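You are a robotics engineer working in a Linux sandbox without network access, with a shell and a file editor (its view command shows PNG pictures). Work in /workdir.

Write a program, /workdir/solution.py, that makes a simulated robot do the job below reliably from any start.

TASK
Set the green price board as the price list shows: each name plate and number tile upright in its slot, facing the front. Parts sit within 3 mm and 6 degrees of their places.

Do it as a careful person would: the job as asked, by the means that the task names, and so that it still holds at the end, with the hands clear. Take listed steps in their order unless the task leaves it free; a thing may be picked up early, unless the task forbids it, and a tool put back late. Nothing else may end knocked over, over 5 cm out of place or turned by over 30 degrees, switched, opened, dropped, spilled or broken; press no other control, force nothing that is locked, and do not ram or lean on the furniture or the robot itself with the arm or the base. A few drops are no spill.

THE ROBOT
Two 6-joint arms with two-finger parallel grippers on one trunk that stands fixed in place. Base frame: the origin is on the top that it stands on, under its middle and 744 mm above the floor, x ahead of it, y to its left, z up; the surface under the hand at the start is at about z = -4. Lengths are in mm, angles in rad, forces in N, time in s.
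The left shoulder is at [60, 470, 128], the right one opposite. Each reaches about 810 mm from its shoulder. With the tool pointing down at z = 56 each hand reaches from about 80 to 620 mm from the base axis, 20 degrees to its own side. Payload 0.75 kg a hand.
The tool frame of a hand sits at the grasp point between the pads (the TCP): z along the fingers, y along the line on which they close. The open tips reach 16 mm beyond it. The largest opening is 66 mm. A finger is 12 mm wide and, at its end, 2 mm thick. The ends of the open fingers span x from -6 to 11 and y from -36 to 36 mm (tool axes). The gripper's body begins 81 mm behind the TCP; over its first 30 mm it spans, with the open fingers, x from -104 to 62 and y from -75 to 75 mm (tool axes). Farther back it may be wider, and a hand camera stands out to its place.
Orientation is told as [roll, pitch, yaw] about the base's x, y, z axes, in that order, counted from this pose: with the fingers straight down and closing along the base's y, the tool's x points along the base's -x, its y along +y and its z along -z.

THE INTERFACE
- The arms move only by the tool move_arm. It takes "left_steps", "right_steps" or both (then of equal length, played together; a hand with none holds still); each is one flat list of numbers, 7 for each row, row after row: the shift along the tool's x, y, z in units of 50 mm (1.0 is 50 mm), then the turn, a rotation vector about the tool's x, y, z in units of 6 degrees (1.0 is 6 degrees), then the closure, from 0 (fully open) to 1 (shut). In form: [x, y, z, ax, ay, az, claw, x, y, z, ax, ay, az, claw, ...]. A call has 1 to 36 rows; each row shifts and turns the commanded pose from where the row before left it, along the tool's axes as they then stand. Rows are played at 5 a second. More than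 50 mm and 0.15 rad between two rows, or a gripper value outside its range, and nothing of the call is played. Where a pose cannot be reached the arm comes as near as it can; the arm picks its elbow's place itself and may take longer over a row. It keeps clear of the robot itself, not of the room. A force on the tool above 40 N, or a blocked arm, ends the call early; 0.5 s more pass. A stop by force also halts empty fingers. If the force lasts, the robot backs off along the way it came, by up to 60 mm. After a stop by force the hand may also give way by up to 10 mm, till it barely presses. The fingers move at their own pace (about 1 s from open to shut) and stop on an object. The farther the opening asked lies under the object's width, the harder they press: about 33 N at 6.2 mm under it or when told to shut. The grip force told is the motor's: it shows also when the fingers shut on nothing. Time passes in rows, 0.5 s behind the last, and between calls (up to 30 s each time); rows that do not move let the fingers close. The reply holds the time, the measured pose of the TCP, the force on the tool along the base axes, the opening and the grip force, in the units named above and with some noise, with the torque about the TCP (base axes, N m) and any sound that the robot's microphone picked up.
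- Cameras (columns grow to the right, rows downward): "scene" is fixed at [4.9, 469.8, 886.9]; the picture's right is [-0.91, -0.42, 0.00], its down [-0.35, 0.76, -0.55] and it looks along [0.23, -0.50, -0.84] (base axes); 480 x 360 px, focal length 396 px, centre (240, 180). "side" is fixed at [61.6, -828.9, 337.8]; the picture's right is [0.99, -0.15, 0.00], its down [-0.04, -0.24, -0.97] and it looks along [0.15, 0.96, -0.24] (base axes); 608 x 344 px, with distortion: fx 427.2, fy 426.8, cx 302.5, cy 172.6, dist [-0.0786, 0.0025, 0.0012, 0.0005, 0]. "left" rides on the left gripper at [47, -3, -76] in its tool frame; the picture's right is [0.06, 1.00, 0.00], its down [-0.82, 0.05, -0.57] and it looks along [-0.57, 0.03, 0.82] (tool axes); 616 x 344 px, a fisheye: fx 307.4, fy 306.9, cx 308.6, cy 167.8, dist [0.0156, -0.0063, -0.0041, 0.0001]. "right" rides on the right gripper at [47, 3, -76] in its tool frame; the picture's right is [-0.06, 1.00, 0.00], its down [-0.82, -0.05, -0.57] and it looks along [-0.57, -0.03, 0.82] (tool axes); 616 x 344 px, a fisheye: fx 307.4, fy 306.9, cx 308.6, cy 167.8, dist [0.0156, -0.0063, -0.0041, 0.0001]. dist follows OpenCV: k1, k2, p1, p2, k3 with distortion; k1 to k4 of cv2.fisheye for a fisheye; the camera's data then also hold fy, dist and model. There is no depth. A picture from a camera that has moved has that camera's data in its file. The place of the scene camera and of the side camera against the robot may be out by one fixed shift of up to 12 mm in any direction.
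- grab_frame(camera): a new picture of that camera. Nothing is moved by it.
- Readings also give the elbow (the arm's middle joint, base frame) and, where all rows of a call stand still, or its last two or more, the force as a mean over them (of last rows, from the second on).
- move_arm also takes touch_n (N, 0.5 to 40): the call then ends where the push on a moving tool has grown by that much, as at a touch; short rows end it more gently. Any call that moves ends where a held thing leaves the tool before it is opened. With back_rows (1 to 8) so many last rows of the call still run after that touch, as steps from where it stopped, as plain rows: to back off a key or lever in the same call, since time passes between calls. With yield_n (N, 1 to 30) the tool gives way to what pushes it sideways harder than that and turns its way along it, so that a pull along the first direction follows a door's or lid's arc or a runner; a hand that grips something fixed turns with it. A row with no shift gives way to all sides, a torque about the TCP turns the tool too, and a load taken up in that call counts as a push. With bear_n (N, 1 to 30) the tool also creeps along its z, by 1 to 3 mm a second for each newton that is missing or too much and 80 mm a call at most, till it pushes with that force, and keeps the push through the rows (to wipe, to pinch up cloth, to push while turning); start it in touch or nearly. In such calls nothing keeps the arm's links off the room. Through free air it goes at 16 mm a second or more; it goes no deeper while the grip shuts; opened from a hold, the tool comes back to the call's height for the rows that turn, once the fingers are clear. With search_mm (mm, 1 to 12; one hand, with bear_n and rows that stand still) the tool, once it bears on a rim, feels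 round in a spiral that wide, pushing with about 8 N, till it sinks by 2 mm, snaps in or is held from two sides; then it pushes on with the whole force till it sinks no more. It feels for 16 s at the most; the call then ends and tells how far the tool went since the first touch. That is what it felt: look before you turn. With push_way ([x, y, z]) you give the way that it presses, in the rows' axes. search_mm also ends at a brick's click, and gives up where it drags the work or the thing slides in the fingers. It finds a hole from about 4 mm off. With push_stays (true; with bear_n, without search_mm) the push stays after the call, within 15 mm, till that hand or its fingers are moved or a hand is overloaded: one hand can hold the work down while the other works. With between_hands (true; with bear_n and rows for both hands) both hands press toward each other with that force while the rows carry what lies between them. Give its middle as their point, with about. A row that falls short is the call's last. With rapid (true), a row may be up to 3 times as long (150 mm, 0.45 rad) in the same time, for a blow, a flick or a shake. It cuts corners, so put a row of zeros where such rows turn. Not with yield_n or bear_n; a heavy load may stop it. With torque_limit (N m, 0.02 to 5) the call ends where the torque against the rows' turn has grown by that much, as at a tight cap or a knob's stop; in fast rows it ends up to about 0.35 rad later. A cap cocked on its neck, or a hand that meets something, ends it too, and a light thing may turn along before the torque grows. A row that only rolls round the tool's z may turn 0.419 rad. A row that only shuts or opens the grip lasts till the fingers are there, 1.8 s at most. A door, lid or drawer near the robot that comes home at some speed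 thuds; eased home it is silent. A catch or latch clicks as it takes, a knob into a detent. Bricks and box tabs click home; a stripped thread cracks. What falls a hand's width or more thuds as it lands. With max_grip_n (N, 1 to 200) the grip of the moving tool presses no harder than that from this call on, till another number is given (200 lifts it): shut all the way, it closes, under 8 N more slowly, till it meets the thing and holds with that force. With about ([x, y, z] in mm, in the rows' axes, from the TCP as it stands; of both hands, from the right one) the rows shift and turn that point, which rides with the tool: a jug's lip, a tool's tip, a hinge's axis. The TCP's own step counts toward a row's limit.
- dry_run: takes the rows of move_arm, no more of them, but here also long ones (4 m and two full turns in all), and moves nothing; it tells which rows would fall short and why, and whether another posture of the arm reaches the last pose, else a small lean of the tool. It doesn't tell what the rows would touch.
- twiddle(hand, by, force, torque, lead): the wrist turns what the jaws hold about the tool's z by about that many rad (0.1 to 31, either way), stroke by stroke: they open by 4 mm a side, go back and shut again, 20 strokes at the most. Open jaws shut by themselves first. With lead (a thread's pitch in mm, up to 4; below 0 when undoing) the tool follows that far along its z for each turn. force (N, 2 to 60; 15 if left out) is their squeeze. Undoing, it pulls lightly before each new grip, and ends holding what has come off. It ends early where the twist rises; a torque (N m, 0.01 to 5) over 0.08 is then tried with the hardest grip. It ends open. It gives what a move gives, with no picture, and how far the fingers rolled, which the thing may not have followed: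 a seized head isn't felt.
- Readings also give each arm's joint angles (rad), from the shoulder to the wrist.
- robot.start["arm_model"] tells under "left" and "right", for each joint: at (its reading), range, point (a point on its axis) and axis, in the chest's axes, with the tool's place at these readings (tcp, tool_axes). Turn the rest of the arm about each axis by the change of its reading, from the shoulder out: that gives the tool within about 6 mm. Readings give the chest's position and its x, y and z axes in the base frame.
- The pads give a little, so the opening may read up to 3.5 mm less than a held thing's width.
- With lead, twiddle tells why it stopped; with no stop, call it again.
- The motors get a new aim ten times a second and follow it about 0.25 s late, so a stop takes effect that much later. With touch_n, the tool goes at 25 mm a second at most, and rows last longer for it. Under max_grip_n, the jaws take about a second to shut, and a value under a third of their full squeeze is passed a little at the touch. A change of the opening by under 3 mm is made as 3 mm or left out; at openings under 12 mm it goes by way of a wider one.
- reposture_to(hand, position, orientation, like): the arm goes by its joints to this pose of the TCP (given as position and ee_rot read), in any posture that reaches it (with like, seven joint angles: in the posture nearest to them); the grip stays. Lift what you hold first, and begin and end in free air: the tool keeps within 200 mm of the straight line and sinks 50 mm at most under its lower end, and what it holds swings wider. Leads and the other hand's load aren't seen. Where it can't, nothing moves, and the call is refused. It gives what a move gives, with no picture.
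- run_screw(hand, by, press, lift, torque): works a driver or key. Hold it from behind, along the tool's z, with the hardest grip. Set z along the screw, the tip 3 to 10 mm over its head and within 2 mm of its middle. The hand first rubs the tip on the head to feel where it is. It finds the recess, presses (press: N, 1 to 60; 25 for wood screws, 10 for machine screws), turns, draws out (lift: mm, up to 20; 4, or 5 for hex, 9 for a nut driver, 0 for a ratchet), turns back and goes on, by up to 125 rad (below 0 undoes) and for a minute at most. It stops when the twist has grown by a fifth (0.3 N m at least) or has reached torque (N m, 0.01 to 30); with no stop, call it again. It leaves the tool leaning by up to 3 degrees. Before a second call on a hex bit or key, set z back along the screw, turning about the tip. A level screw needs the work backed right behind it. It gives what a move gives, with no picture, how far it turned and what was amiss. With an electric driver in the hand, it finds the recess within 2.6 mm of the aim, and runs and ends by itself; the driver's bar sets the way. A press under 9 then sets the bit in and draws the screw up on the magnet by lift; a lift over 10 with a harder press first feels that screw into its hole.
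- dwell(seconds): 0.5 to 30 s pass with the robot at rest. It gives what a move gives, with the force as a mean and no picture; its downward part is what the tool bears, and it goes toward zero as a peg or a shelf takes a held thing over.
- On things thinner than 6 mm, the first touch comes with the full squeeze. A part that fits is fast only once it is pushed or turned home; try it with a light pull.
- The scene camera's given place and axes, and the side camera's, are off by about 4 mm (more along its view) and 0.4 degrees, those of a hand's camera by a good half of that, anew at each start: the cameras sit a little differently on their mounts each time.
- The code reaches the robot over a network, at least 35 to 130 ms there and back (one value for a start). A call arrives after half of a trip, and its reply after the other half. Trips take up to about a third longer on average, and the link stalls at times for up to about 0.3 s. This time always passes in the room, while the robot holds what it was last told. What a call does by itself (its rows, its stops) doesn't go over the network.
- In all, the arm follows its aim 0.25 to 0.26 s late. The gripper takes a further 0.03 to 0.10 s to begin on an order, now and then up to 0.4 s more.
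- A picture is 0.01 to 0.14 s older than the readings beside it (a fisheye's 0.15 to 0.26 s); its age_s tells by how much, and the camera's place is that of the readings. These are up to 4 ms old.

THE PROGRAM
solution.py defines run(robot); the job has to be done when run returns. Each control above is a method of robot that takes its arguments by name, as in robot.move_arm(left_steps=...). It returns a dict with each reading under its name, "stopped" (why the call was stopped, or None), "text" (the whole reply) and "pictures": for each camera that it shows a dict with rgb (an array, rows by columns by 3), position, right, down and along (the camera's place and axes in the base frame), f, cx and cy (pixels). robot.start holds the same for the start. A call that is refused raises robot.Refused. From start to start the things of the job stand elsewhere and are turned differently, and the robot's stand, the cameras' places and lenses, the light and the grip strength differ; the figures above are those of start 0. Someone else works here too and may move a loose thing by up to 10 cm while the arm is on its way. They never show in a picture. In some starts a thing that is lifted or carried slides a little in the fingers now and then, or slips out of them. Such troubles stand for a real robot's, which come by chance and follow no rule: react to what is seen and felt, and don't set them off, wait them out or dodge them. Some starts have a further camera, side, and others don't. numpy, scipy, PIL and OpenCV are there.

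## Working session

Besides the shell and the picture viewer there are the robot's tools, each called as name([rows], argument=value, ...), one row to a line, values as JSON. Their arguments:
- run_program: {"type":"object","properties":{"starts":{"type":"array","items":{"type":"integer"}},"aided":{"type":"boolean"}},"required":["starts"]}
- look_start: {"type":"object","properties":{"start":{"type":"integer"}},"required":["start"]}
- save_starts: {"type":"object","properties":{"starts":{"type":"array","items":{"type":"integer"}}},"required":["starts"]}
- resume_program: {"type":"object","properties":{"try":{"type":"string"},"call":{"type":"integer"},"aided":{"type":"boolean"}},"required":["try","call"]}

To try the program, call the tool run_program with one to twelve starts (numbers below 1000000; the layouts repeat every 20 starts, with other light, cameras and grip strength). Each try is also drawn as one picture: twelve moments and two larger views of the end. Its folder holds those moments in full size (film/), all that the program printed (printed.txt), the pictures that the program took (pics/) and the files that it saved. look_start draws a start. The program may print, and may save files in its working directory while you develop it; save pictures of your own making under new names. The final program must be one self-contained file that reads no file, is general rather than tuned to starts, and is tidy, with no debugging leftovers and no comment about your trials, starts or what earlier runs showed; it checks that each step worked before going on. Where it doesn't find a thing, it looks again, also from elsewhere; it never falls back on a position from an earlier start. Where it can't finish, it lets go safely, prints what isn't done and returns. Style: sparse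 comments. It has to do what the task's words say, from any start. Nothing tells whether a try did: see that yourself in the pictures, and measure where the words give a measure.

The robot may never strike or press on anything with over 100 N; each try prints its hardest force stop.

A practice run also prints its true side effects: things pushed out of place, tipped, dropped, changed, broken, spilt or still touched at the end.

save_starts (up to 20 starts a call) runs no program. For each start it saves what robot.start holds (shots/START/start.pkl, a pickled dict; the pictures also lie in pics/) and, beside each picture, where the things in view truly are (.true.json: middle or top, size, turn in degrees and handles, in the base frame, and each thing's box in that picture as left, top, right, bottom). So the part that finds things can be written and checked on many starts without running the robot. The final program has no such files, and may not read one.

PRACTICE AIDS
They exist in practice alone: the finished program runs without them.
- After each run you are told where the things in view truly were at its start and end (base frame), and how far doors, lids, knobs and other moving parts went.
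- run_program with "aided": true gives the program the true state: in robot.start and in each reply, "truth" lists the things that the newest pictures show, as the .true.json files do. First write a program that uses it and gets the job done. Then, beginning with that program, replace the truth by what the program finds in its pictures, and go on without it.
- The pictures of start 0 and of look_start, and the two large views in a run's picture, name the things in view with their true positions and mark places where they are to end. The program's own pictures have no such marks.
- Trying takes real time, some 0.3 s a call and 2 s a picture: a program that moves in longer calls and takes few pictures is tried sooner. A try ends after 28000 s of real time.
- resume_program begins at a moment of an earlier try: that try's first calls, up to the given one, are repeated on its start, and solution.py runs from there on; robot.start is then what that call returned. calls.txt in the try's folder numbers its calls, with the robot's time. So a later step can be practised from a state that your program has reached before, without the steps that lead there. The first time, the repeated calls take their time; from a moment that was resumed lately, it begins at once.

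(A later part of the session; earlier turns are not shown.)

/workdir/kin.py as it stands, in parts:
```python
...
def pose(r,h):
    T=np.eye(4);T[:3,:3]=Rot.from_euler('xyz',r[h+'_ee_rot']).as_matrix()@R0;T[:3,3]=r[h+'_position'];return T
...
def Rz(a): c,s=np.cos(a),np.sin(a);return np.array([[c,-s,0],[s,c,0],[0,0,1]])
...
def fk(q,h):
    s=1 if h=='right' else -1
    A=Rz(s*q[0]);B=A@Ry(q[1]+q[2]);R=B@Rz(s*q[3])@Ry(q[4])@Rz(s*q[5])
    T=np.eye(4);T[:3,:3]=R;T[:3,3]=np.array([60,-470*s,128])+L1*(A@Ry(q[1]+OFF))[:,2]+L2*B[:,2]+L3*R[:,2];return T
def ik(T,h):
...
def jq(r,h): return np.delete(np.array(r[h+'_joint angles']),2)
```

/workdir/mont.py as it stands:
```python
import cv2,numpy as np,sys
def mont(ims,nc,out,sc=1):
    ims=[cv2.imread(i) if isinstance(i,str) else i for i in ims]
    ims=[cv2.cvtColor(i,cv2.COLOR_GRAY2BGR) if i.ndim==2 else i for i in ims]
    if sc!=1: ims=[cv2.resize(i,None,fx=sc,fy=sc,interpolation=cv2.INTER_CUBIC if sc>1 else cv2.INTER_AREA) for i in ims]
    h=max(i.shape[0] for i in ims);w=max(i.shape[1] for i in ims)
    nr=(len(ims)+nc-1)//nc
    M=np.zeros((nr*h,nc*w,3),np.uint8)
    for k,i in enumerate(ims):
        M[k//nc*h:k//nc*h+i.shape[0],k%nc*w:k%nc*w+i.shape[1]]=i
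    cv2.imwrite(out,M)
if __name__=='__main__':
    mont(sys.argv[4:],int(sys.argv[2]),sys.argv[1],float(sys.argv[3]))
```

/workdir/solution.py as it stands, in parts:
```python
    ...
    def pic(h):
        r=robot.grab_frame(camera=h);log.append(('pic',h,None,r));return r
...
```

View /workdir/v/a.png

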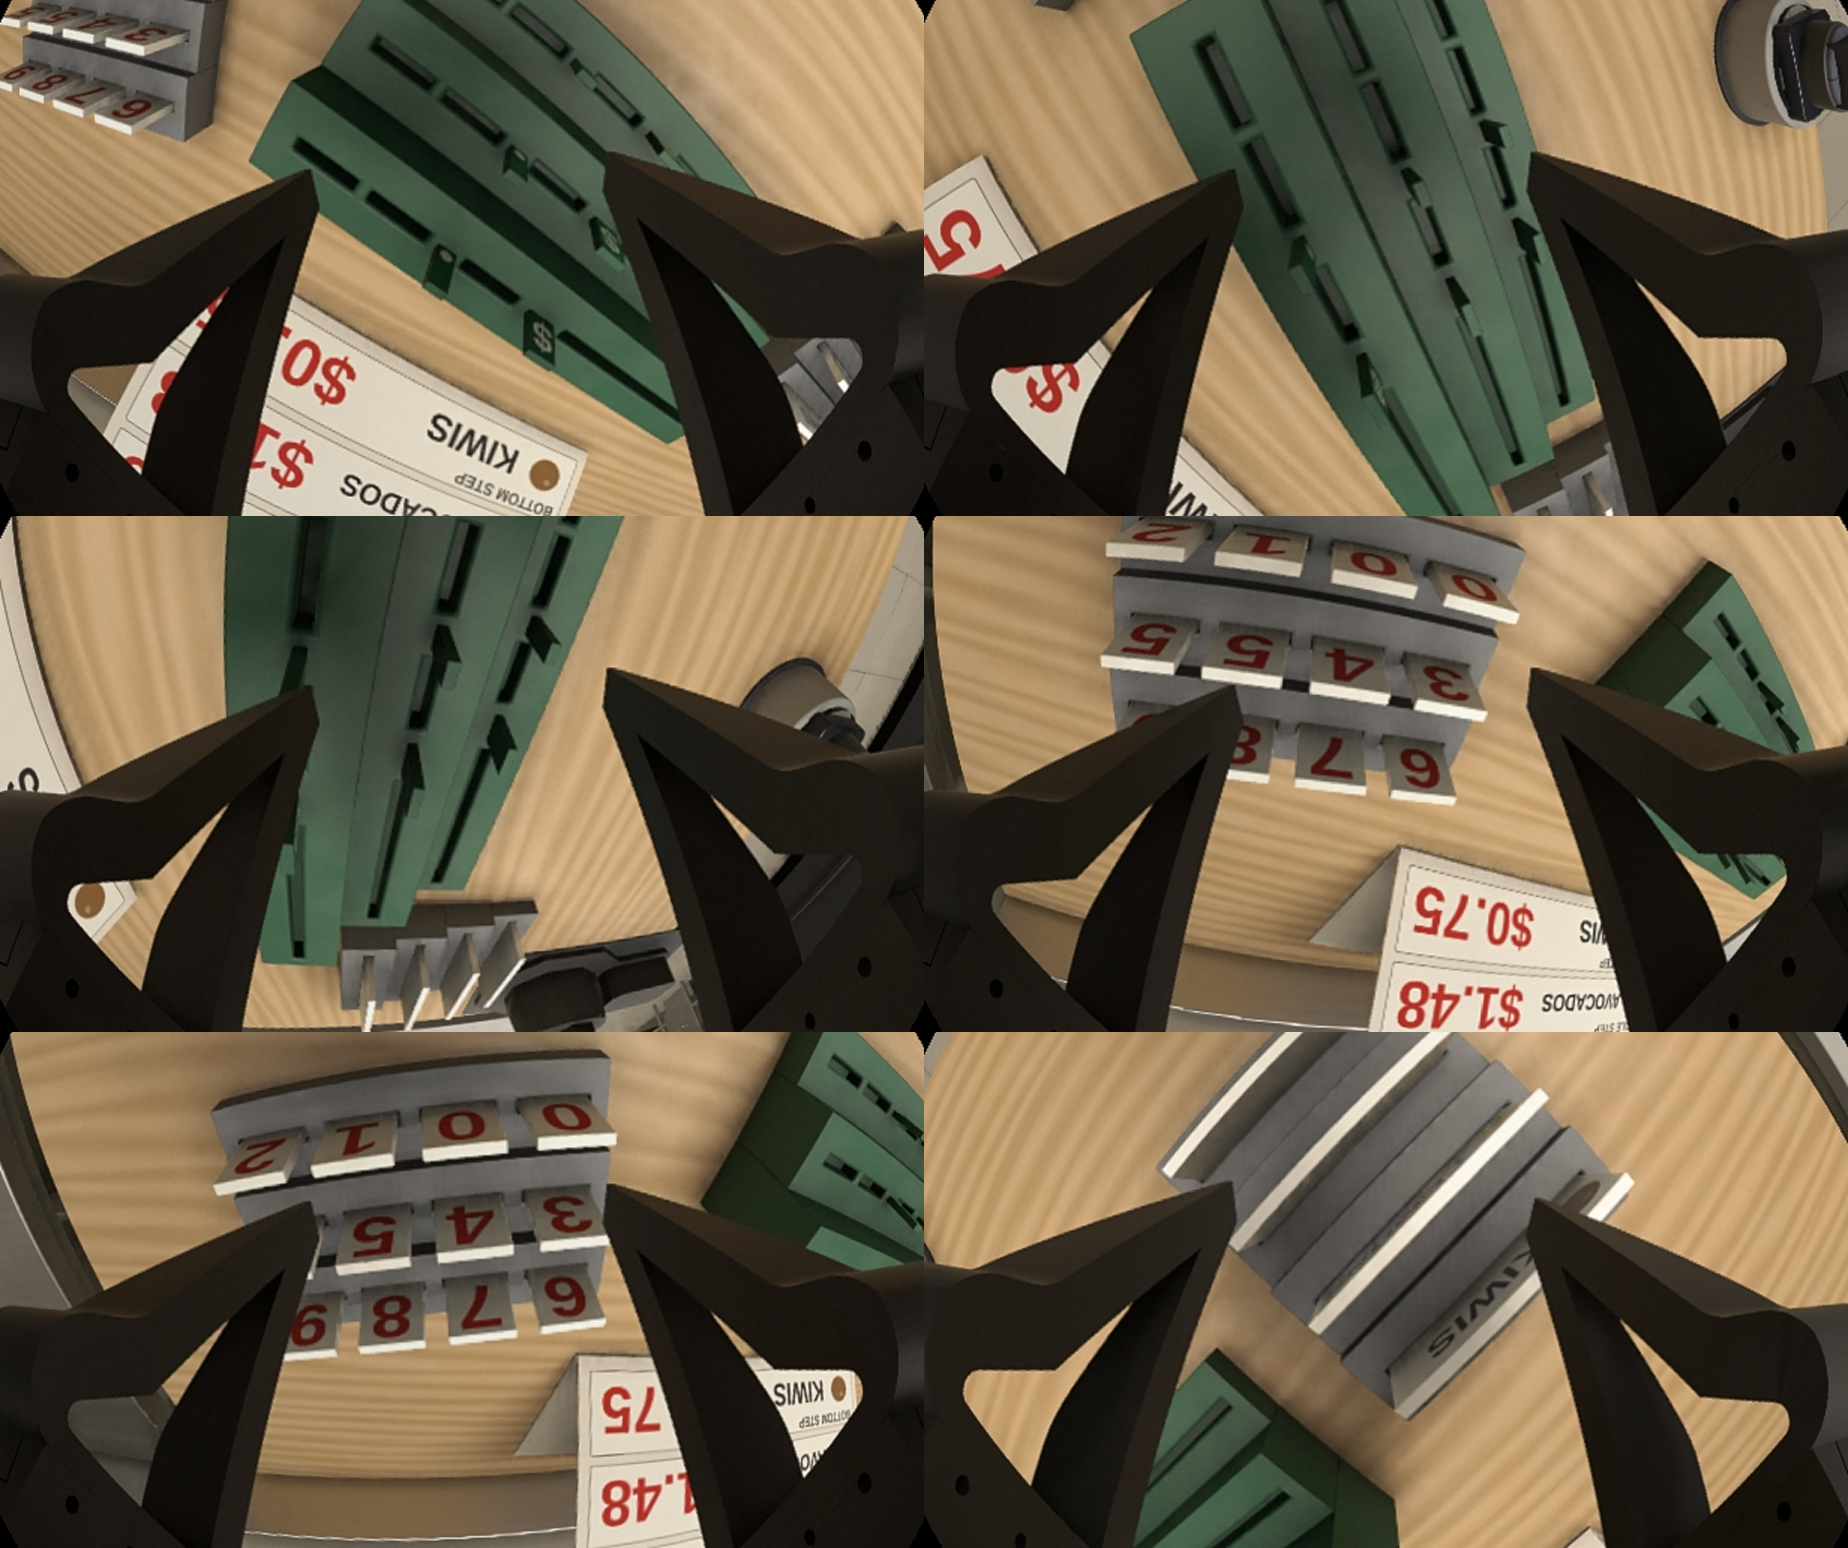

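```bash
cd /workdir
cat > vis.py <<'E'
import numpy as np, cv2
from scipy.spatial.transform import Rotation as Rot
from scipy import ndimage
def frame(R=None,p=(0,0,0)):
    T=np.eye(4)
    if R is not None: T[:3,:3]=R
    T[:3,3]=p
    return T
def inv(T): return frame(T[:3,:3].T,-T[:3,:3].T@T[:3,3])
def apply(T,P): return np.asarray(P)@T[:3,:3].T+T[:3,3]
def twist(v): return frame(Rot.from_rotvec(v[3:]).as_matrix(),v[:3])
def untwist(T): return np.r_[T[:3,3],Rot.from_matrix(T[:3,:3]).as_rotvec()]
class Shot:
    def __init__(s,pic):
        s.rgb=np.asarray(pic['rgb'],np.float32)
        s.f=np.array([pic['f'],pic.get('fy',pic['f'])]);s.c=np.array([pic['cx'],pic['cy']])-0.5
        s.model=pic.get('model');s.k=np.array(pic.get('dist',np.zeros(5)),float)
        R=np.column_stack([pic['right'],pic['down'],pic['along']])
        s.T=frame(Rot.from_matrix(R).as_matrix(),pic['position'])
    def project(s,P):
        if s.model=='fisheye':
            r=np.hypot(P[...,0],P[...,1])+1e-9;t=np.minimum(np.arctan2(r,P[...,2]),1.5);t2=t*t;k=s.k
            g=t*(1+t2*(k[0]+t2*(k[1]+t2*(k[2]+t2*k[3]))))/r
            return P[...,:2]*g[...,None]*s.f+s.c
        x=P[...,:2]/np.maximum(P[...,2:],1);r2=np.minimum((x*x).sum(-1,keepdims=True),2)
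        return x*(1+r2*(s.k[0]+r2*s.k[1]))*s.f+s.c
    def rays(s,uv):
        x=(uv-s.c)/s.f;d=np.linalg.norm(x,axis=-1,keepdims=True)+1e-9;t=d;k=s.k
        for _ in range(4):
            t2=t*t;t=d/(1+t2*(k[0]+t2*(k[1]+t2*(k[2]+t2*k[3]))))
        return np.concatenate([x/d*np.sin(t),np.cos(t)],-1)
    def sample(s,uv,img=None):
        uv=uv.astype(np.float32)
        return cv2.remap(s.rgb if img is None else img,uv[...,0],uv[...,1],cv2.INTER_LINEAR,borderMode=cv2.BORDER_REPLICATE)
E
python3 - <<'E'
import pickle,cv2,numpy as np
from mont import mont
from kin import *
from vis import *
np.set_printoptions(suppress=True,precision=4)
for h in('left','right'):
    M=[]
    for i in range(20):
        s=pickle.load(open(f'shots/{i}/start.pkl','rb'))
        M.append(inv(pose(s,h))@Shot(s['pictures'][h]).T)
    print(np.mean(M,0),np.std(M,0)[:3,3], untwist(inv(pose(s,h))@fk(jq(s,h),h)))
ims=[]
for f in ['shots/5/pics/000_right.png','runs/002_start0/pics/010_right.png','runs/002_start0/pics/020_right.png']:
    im=cv2.imread(f);im=(255*(im/255.)**0.55).astype(np.uint8)
    im=cv2.resize(im[80:],None,fx=2.5,fy=2.5,interpolation=cv2.INTER_CUBIC);ims.append(im)
mont(ims,1,'v/a.png')
E
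```

```text
[[  0.0599  -0.8167  -0.574   46.7743]
 [  0.9982   0.049    0.0344  -2.9115]
 [  0.      -0.575    0.8181 -76.1183]
 [  0.       0.       0.       1.    ]] [0.2431 0.1611 0.2223] [-0.061  -0.1041 -0.5766  0.0003  0.     -0.    ]
[[ -0.06    -0.8167  -0.5739  47.1852]
 [  0.9982  -0.049   -0.0347   3.0921]
 [  0.0002  -0.575    0.8182 -77.143 ]
 [  0.       0.       0.       1.    ]] [0.1375 0.1432 0.1616] [ 0.1769  0.0336  0.285  -0.0002  0.0023 -0.0019]
```

View /workdir/v/a.png

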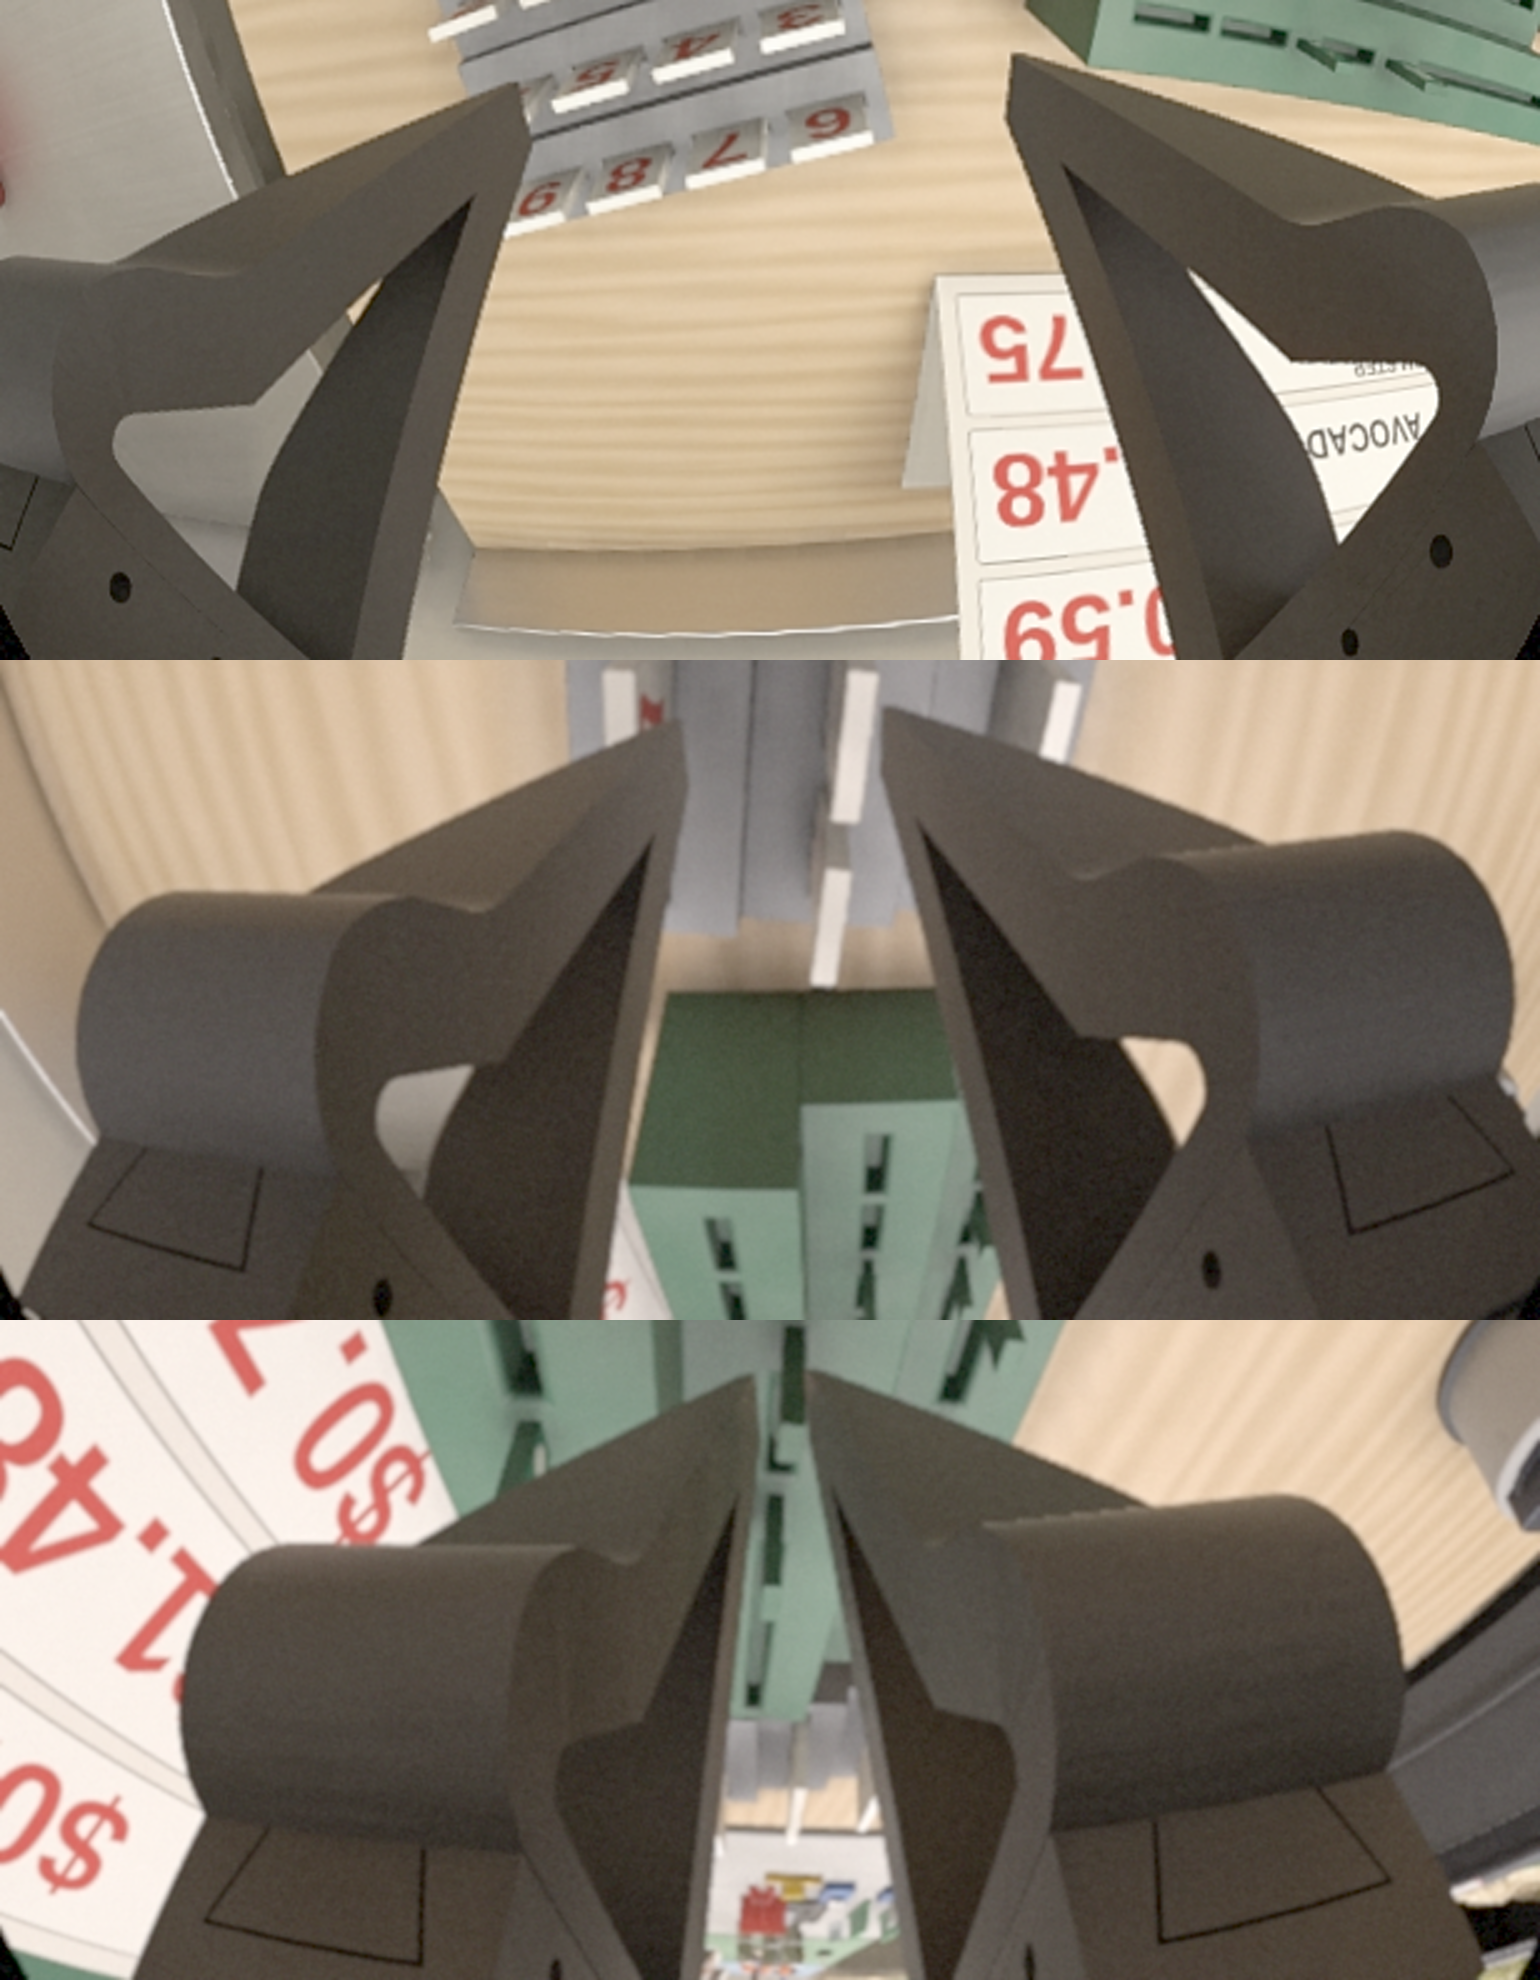

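```bash
cd /workdir; python3 - <<'E'
import pickle,cv2,numpy as np
from kin import *
from vis import *
from scipy.optimize import least_squares
np.set_printoptions(suppress=True,precision=2)
s=pickle.load(open('shots/0/start.pkl','rb'));sh=Shot(s['pictures']['right']);M=inv(pose(s,'right'))@sh.T
P={'tip':[(681,720),(885,706),(752,1374),(808,1370)],'low':[(688,787),(883,775),(759,1442),(811,1440)],'inb':[(604,1319),(1008,1300),(715,1979),(897,1970)],
'junc':[(311,892),(1265,845),(415,1546),(1156,1506)],'kt':[(165,893),(1400,831),(280,1546),(1290,1496)],'kl':[(78,1030),(1514,980),(181,1700),(1405,1670)],'kb':[(98,1138),(1500,1080),(207,1815),(1396,1762)],'hole':[(382,1298),(1212,1269),(556,1978),(1029,1962)]}
for n,p in P.items():
    p=np.array(p,float);p[:2,1]-=660;p[2:,1]-=1320;p=(p+.5)/2.5-.5+[0,80]
    def f(x):
        X=np.array([[x[0],sg*(x[1]+o/2),x[2]] for o in(26,6.6) for sg in(-1,1)])+[0,x[3],0]
        return (sh.project(apply(inv(M),X))-p).ravel()
    r=least_squares(f,[0,5,0,0]);print(n,r.x,r.fun)
E
```

```text
tip [ 8.5   0.34 15.64  1.89] [-0.61 -0.67 -0.53  0.61  0.54 -0.18  0.56  0.24]
low [-1.06  0.2  14.49  1.87] [-0.09 -0.32 -0.05  0.5   0.07  0.04  0.06 -0.22]
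inb [-16.63   4.43 -51.08   2.08] [ 0.13 -1.33  0.1   0.36 -0.05 -0.01  0.02  0.95]
junc [ 18.37  23.45 -34.84   1.96] [-0.12 -0.5  -0.1  -0.32  0.05 -0.38  0.12  1.14]
kt [ 26.53  25.28 -46.22   1.82] [ 1.4  -0.22  1.34  0.35 -1.1  -0.15 -1.03 -0.01]
kl [ 24.42  26.75 -57.44   1.95] [-0.61  3.52 -0.56 -1.8  -0.24  3.96 -0.8  -5.09]
kb [ 18.59  27.92 -59.85   2.23] [ 1.37 -1.27  0.54 -1.57 -0.86  0.34 -0.2   2.17]
hole [ 12.5    7.82 -63.36   1.84] [-0.21 -0.62 -0.25  0.19  0.26 -0.13  0.32  0.51]
```

```bash
cd /workdir; cat >> vis.py <<'E'

GROUND,GREEN,SLOT,GREY,WHITE=range(5)
SHADES=np.array([[(215,170,120)]*2,[(22,42,26),(60,105,75)],[(20,30,22)]*2,[(65,60,58),(110,108,112)],[(140,128,112),(240,232,215)]],float).reshape(-1,3)
def tone(rgb): return np.log(rgb+25.)
FINGER=np.array([(-20.5,5.4,-68),(-16.6,4.4,-51.1),(-1.1,.2,14.5),(8.5,.3,15.6),(18.4,23.5,-34.8),(26.5,25.3,-46.2),(26.9,26.5,-52),(24.4,27,-57.4),(18.6,27.9,-59.9),(3,28,-72)])
def polyline(P,n): return np.concatenate([np.linspace(a,b,n,endpoint=False) for a,b in zip(P[:-1],P[1:])]+[P[-1:]])
def free_mask(sh,M,opening):
    h,w=sh.rgb.shape[:2];m=np.ones((h,w),np.uint8)
    for s in(-1,1):
        uv=sh.project(apply(inv(M),(polyline(FINGER,6)+[0,opening/2,0])*[1,s,1]))
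        cv2.fillPoly(m,[np.round(np.vstack([uv,uv[-1]+[0,999],uv[0]+[0,999]])).astype(np.int32)],0)
    v,u=np.mgrid[:h,:w];m[np.hypot(u-sh.c[0],v-sh.c[1])>1.07*sh.f[0]]=0
    return cv2.distanceTransform(np.pad(m,1),cv2.DIST_L2,3)[1:-1,1:-1]
class Model:
    def __init__(s,boxes,step=3.,like=None):
        B=np.array(boxes,float);s.lo=B[:,0:6:2];s.hi=B[:,1:6:2];s.mat=B[:,6].astype(int)
        if like is None:
            U=[];I=[];A=[]
            for i,sz in enumerate(s.hi-s.lo):
                for a in range(3):
                    n=int(round(sz[a]/step))
                    for c in((0,0),(0,1),(1,0),(1,1)):
                        if n==0 or (sz[2]<.5 and c[1]==0): continue
                        U.append(np.insert(np.tile(np.array(c,float),(n,1)),a,(np.arange(n)+.5)/n,1));I+=[i]*n;A+=[a]*n
            s.U=np.vstack(U);s.I=np.array(I);s.A=np.array(A)
        else: s.U,s.I,s.A=like.U,like.I,like.A
        s.P=s.lo[s.I]+s.U*(s.hi-s.lo)[s.I];s.D=np.eye(3)[s.A]
    def cast(s,o,d):
        iv=1/(d[:,None,:]+1e-12);a=(s.lo-o)*iv;b=(s.hi-o)*iv
        n=np.minimum(a,b);tn=n.max(2);tf=np.maximum(a,b).min(2)
        tn[(tn>tf)|(tn<0)]=np.inf
        k=tn.argmin(1);r=np.arange(len(d));t=tn[r,k]
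        return t,np.where(np.isfinite(t),2*s.mat[k]+(n[r,k].argmax(1)==2),0),k
    def visible(s,sh,T,margin=5):
        Pc=apply(T,s.P);uv=sh.project(Pc)
        i=np.flatnonzero(sh.sample(uv[None],sh.free)[0]>margin)
        o=inv(T)[:3,3];t,_,_=s.cast(o,s.P[i]-o);i=i[t>.997]
        uv=uv[i];tg=sh.project(apply(T,s.P[i]+s.D[i]))-uv;L=np.linalg.norm(tg,axis=1);tg/=L[:,None]+1e-9
        n=tg[:,::-1]*[1,-1]
        ca=s.cast(o,sh.rays(uv+2*n)@T[:3,:3])[1];cb=s.cast(o,sh.rays(uv-2*n)@T[:3,:3])[1]
        ca2=s.cast(o,sh.rays(uv+.15*n)@T[:3,:3])[1];cb2=s.cast(o,sh.rays(uv-.15*n)@T[:3,:3])[1]
        c=tone(SHADES[ca])-tone(SHADES[cb]);m=np.linalg.norm(c,axis=1);k=(m>.45)&(ca==ca2)&(cb==cb2)
        return i[k],uv[k],n[k],c[k]/m[k,None],np.minimum(1,L[k]*3/4),np.sort(np.c_[ca,cb][k],1)
def responses(sh,uv,n,c,R):
    k=np.arange(-R,R+1.);G=uv[:,None]+k[None,:,None]*n[:,None];tg=(n[:,::-1]*[1,-1])[:,None]
    pr=sum(sh.sample(G+j*tg,sh.tone) for j in(-1.5,0,1.5))/3
    g=ndimage.gaussian_filter1d((pr*c[:,None]).sum(2),1.0,axis=1,order=1,mode='nearest')
    return g*(sh.sample(G,sh.free)>3)
def jac(sh,Pc,n):
    uv=sh.project(Pc);J=np.stack([((sh.project(Pc+.01*e)-uv)*n).sum(1)*100 for e in np.eye(3)],1)
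    return np.hstack([J,np.cross(Pc,J)])
def peaks(g,thr=.05):
    R=g.shape[1]//2;k=np.arange(-R+1,R)
    a,b,c=g[:,:-2],g[:,1:-1],g[:,2:]
    sc=np.where((b>a)&(b>=c)&(b>thr),np.minimum(b,.25)*np.exp(-.5*(k/(.5*R))**2),0);j=sc.argmax(1);r=np.arange(len(g))
    a,b,c=a[r,j],b[r,j],c[r,j]
    return k[j]+np.clip(.5*(a-c)/(a-2*b+c-1e-9),-1,1),sc[r,j]>0
def search(sh,mod,T,C,rng,H=1500):
    i,uv,n,c,w,_=mod.visible(sh,T)
    if len(i)<30: return T
    k=rng.permutation(len(i))[:400];i,uv,n,c,w=i[k],uv[k],n[k],c[k],w[k]
    L=np.linalg.cholesky(C);J=jac(sh,apply(T,mod.P[i]),n)@L
    sd=np.median(np.linalg.norm(J,axis=1));R=int(np.clip(3*sd,8,70))
    g=np.clip(responses(sh,uv,n,c,R)/.2,-.3,1)
    Z=rng.normal(size=(H,6));F=J.T@J/len(J)
    for bl in np.geomspace(max(sd/3,1.5),1,5):
        gb=ndimage.gaussian_filter1d(ndimage.maximum_filter1d(g,2*int(bl)-1,axis=1),bl*.7,axis=1);gb[:,[0,-1]]=0
        idx=np.clip(np.rint(Z@J.T).astype(int)+R,0,2*R)
        sc=gb[np.arange(len(J)),idx]@w/w.sum()-.003*(Z*Z).sum(1)
        top=Z[np.argsort(-sc)[:H//30]]
        S=np.linalg.cholesky(np.linalg.inv(F/(.4*bl)**2+np.eye(6)*4))
        Z=np.vstack([top,np.repeat(top,29,0)+rng.normal(size=(len(top)*29,6))@S.T])
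    return twist(L@top[0])@T
def refine(sh,mod,T,T0,C,Rs=(6,4,3)):
    Ci=np.linalg.inv(C)
    for R in Rs:
        i,uv,n,c,w0,cl=mod.visible(sh,T)
        if len(i)<30: return T,0,None
        d,ok=peaks(responses(sh,uv,n,c,R));tg=uv+d[:,None]*n
        for it in range(6):
            Pc=apply(T,mod.P[i]);J=jac(sh,Pc,n);r=((tg-sh.project(Pc))*n).sum(1)
            w=w0*ok/(1+(r/max(.8,R/(2+it)))**2)**2
            H=(J*w[:,None]).T@J
            T=twist(np.linalg.solve(H+Ci,J.T@(w*r)-Ci@untwist(T@inv(T0))))@T
    return T,(w0*ok*(abs(r)<1.2)).sum()/w0.sum(),(i,tg,n,w0*ok,r,cl)
def draw(sh,mod,T,sc=2):
    im=cv2.resize(sh.rgb[...,::-1].astype(np.uint8),None,fx=sc,fy=sc,interpolation=cv2.INTER_CUBIC)
    for p in mod.visible(sh,T)[1]: cv2.circle(im,tuple(np.round((p+.5)*sc-.5).astype(int)),1,(255,0,255),-1)
    return im
E
cat > geo.py <<'E'
import pickle,cv2,numpy as np,time
from kin import *
from vis import *
from mont import mont
np.set_printoptions(suppress=True,precision=2,linewidth=160)
def board(p,slots=True):
    B=[]
    for k in range(3):
        h=p['h%d'%k];y=-50+50*k
        B.append((-162,162,y-25,y+25,0,h,GREEN))
        if slots:
            y+=p['sy']
            for x,l in((p['xn'],65),(p['x1'],17),(p['x2'],17),(p['x3'],17)):
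                B.append((x-l-p['cl'],x+l+p['cl'],y-p['w'],y+p['w'],h,h+.01,SLOT))
            for x,l in((p['xd'],p['ld']),(p['xp'],p['lp'])):
                B.append((x-l,x+l,y+p['py']-p['pt'],y+p['py']+p['pt'],h,h+p['ph'],GREEN))
    return B
P0=dict(h0=26,h1=58,h2=90,sy=0,xn=-80,x1=30,x2=84,x3=127,cl=2,w=4.5,xd=-2,ld=8,xp=57,lp=4,py=0,pt=2,ph=30)
def shots(s,run='003'):
    L=pickle.load(open(f'runs/{run}_start{s}/log.pkl','rb'));tr={}
    for k,h,T,r in L:
        for t in r.get('truth',[]): tr.setdefault(t['name'],t)
    for k,h,T,r in L:
        for t in r.get('truth',[]): tr[t['name']]=t
        if k!='pic': last=r;cmd=T;continue
        sh=Shot(r['pictures'][h]);sh.tool=pose(last,h);sh.M=inv(sh.tool)@sh.T;sh.free=free_mask(sh,sh.M,last[h+'_opening'])-3;sh.tone=tone(sh.rgb);sh.h=h;sh.q=jq(last,h);sh.qc=ik(cmd,h)
        sh.truth={n:frame(Rz(np.radians(t['yaw'])),t['centre'][:2]+t['foot_top_z'][:1]) for n,t in tr.items()}
        yield sh
C=np.diag([7,7,7,.045,.045,.045])**2
def fit(sh,mod,T0,rng):
    T=search(sh,mod,T0,C,rng);T=search(sh,mod,T,C/6,rng);return refine(sh,mod,T,T0,C)
if __name__=='__main__':
    mod=Model(board(P0));rng=np.random.default_rng(0);ims=[]
    for k,sh in enumerate(shots(5)):
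        if 14<=k<32: continue
        t=time.time();T0=inv(sh.T)@sh.truth['price board'];T,q,_=fit(sh,mod,T0,rng)
        e=untwist(inv(sh.tool)@sh.truth['price board']@inv(T)@inv(sh.M))
        print(k,round(q,2),e[:3],np.degrees(e[3:]),round(time.time()-t,2));ims.append(draw(sh,mod,T,1.5))
    mont(ims[:6],2,'v/a.png')
E
python3 geo.py
```

```text
0 0.83 [ 8.74 -7.66  0.85] [-0.53  3.17 -0.28] 0.14
1 0.88 [  6.79 -10.06   0.27] [-0.57  3.3  -1.39] 0.11
2 0.84 [ 3.39 -9.4  -1.2 ] [ 0.07  2.86 -1.63] 0.11
3 0.75 [ 3.69 -9.93 -2.97] [-0.25  2.78 -1.64] 0.12
4 0.73 [ -7.06 -12.17   2.74] [ 2.93  2.64 -1.  ] 0.14
5 0.86 [11.58  6.82 -4.12] [-3.26  0.45 -1.49] 0.12
6 0.76 [10.45 -4.08 -5.34] [-2.8   2.66 -2.03] 0.13
7 0.72 [ 7.22  0.47 -4.75] [-4.21  0.23 -1.33] 0.12
8 0.74 [ 6.33  2.01 -5.57] [-3.98 -1.5  -1.45] 0.14
9 0.86 [ 6.32 -1.15 -2.15] [-3.58  1.23 -0.67] 0.14
10 0.87 [-0.66 -9.66 -2.45] [ 1.31  2.45 -1.37] 0.13
11 0.72 [ 6.49  3.91 -5.74] [-3.72 -2.2  -1.46] 0.13
12 0.83 [13.88  5.07 -6.91] [-2.47  0.91 -1.99] 0.13
13 0.84 [  0.59 -11.28  -2.32] [ 1.17  2.71 -1.95] 0.12
32 0.76 [-1.48  1.67  1.36] [-2.23 -0.83  0.67] 0.12
33 0.73 [-3.71 -1.67 -0.53] [-0.24 -1.43  0.82] 0.13
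34 0.81 [-0.47  4.17 -0.51] [-0.33  2.43  0.83] 0.14
35 0.84 [-0.95  5.24  2.32] [0.36 2.18 1.29] 0.14
36 0.79 [-1.61  0.87  3.82] [-1.19  1.44  1.84] 0.14
37 0.89 [-0.13  3.67  2.52] [-2.19  0.2   1.38] 0.13
38 0.82 [-0.06  3.78 -2.12] [-1.19  1.97  0.3 ] 0.14
39 0.73 [-1.11  3.67  1.83] [0.13 2.44 1.46] 0.12
40 0.78 [3.35 5.9  0.19] [-0.01  1.34  1.03] 0.12
41 0.84 [-1.37 -1.3   1.45] [-1.69 -1.82  0.43] 0.12
42 0.85 [-1.83  3.97  2.84] [-1.31 -1.94  1.11] 0.13
43 0.73 [-4.22  1.36  0.54] [-0.83 -1.16  1.53] 0.13
```

View /workdir/v/a.png

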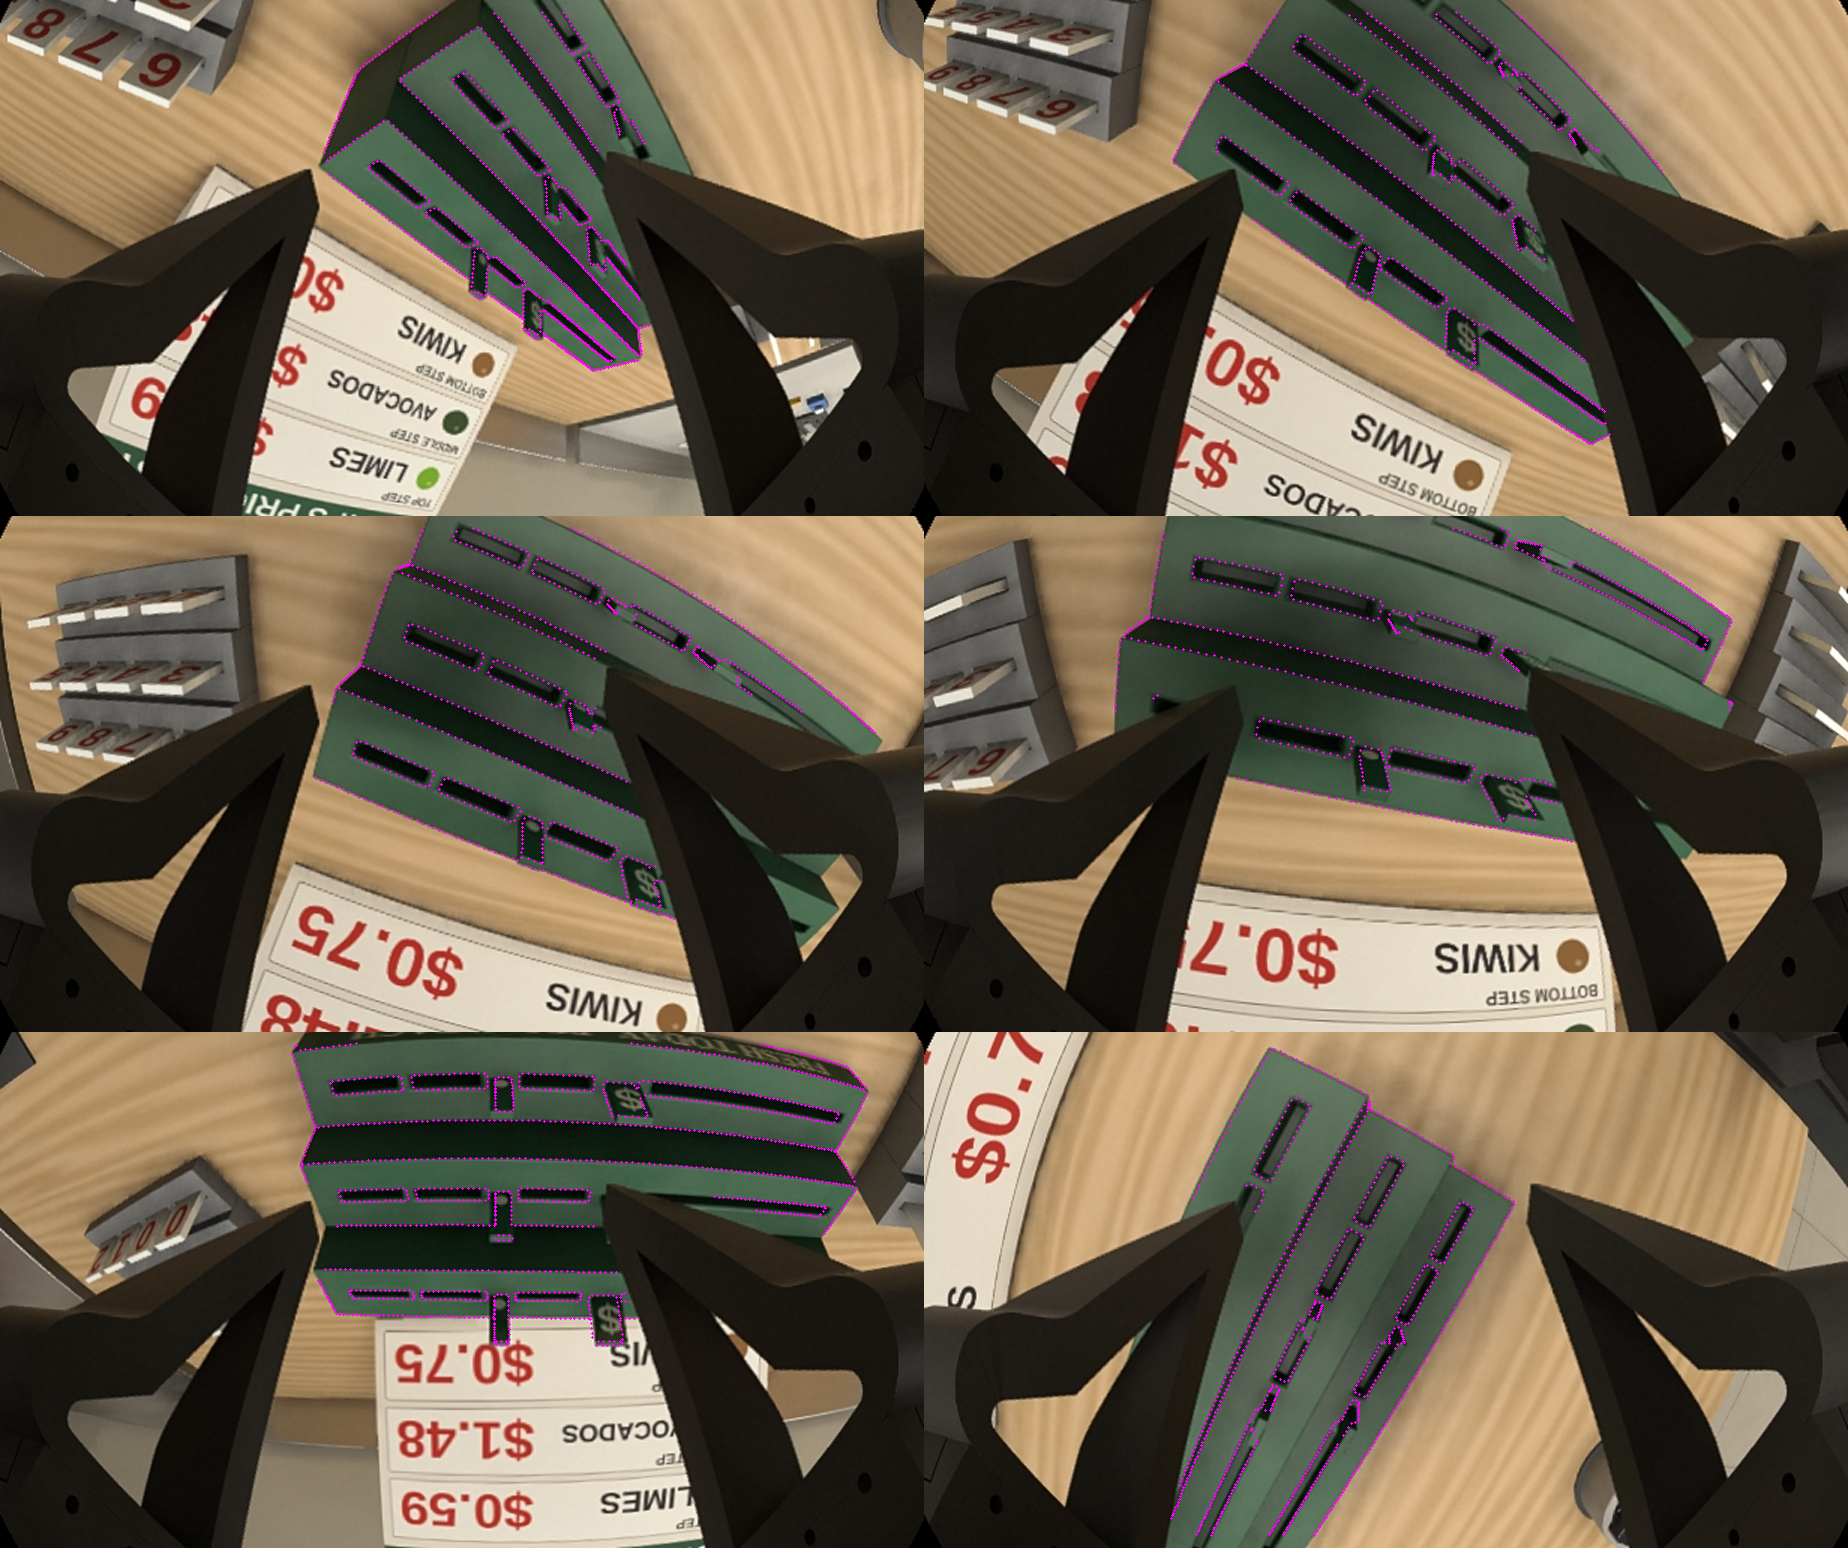

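```bash
cd /workdir; cat > geo2.py <<'E'
from geo import *
rng=np.random.default_rng(0)
S=[sh for s in (5,7) for k,sh in enumerate(shots(s)) if not 14<=k<32]
p=dict(P0);mod=Model(board(p))
for sh in S:
    sh.T0=inv(sh.T)@sh.truth['price board'];sh.F=fit(sh,mod,sh.T0,rng)[0]
keys=list(p)
for it in range(10):
    mod=Model(board(p));dP=[]
    for k in keys:
        q=dict(p);q[k]+=.1;dP.append((Model(board(q),like=mod).P-mod.P)/.1)
    dP=np.stack(dP,2);H=np.eye(len(keys)+2)*1;b=np.zeros(len(keys)+2);Q=[]
    for sh in S:
        sh.F,q,(i,tg,n,w,r,cl)=refine(sh,mod,sh.F,sh.T0,C,(6,5) if it<5 else (4,3));Q.append(q)
        J=jac(sh,apply(sh.F,mod.P[i]),n);Jp=np.c_[np.einsum('nj,njk->nk',J[:,:3]@sh.F[:3,:3],dP[i]),n]
        w=np.sqrt(w/(1+(r/1.)**2));J=J*w[:,None];Jp=Jp*w[:,None];r=r*w
        Jp-=J@np.linalg.lstsq(J,Jp)[0];H+=Jp.T@Jp;b+=Jp.T@r
    d=np.linalg.solve(H,b)
    for k,x in zip(keys,d): p[k]+=x
    for sh in S: sh.c+=d[-2:]
print({k:round(float(v),2) for k,v in p.items()},np.mean(Q),np.min(Q),S[0].c)
ims=[]
for k in range(3):
  for near in (0,1):
    x,y=np.meshgrid(np.arange(-25,165,.1),np.arange(10,-10,-.1));acc=0;W=0
    for sh in S[:26]:
        X=np.stack([x,y-50+50*k,x*0+p['h%d'%k]],-1);uv=sh.project(apply(sh.F,X));o=inv(sh.F)[:3,3];d=o-X;D=np.linalg.norm(d,axis=-1)
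        w=(sh.sample(uv,sh.free)>2)*(d[...,2]/D)**(60 if near else 6)/D**4+1e-40
        acc=acc+sh.sample(uv)*w[...,None];W=W+w
    im=np.clip(acc/W[...,None]*2.2,0,255).astype(np.uint8)[...,::-1].copy()
    for t in range(-20,165,10): cv2.putText(im,str(t),((t+25)*10+3,14),0,.45,(255,255,255));im[:30,(t+25)*10]=255
    for t in (-5,-4,0,4,5): im[100+t*10,::10]=255
    ims.append(im)
mont(ims,1,'v/a.png')
E
python3 geo2.py
```

```text
{'h0': 24.32, 'h1': 56.66, 'h2': 89.1, 'sy': -0.34, 'xn': -85.97, 'x1': 30.01, 'x2': 86.08, 'x3': 128.18, 'cl': 0.95, 'w': 4.22, 'xd': -3.96, 'ld': 8.63, 'xp': 58.13, 'lp': 5.22, 'py': 0.22, 'pt': 2.15, 'ph': 30.29} 0.8805503481837859 0.7497935404700954 [309.24 169.07]
```

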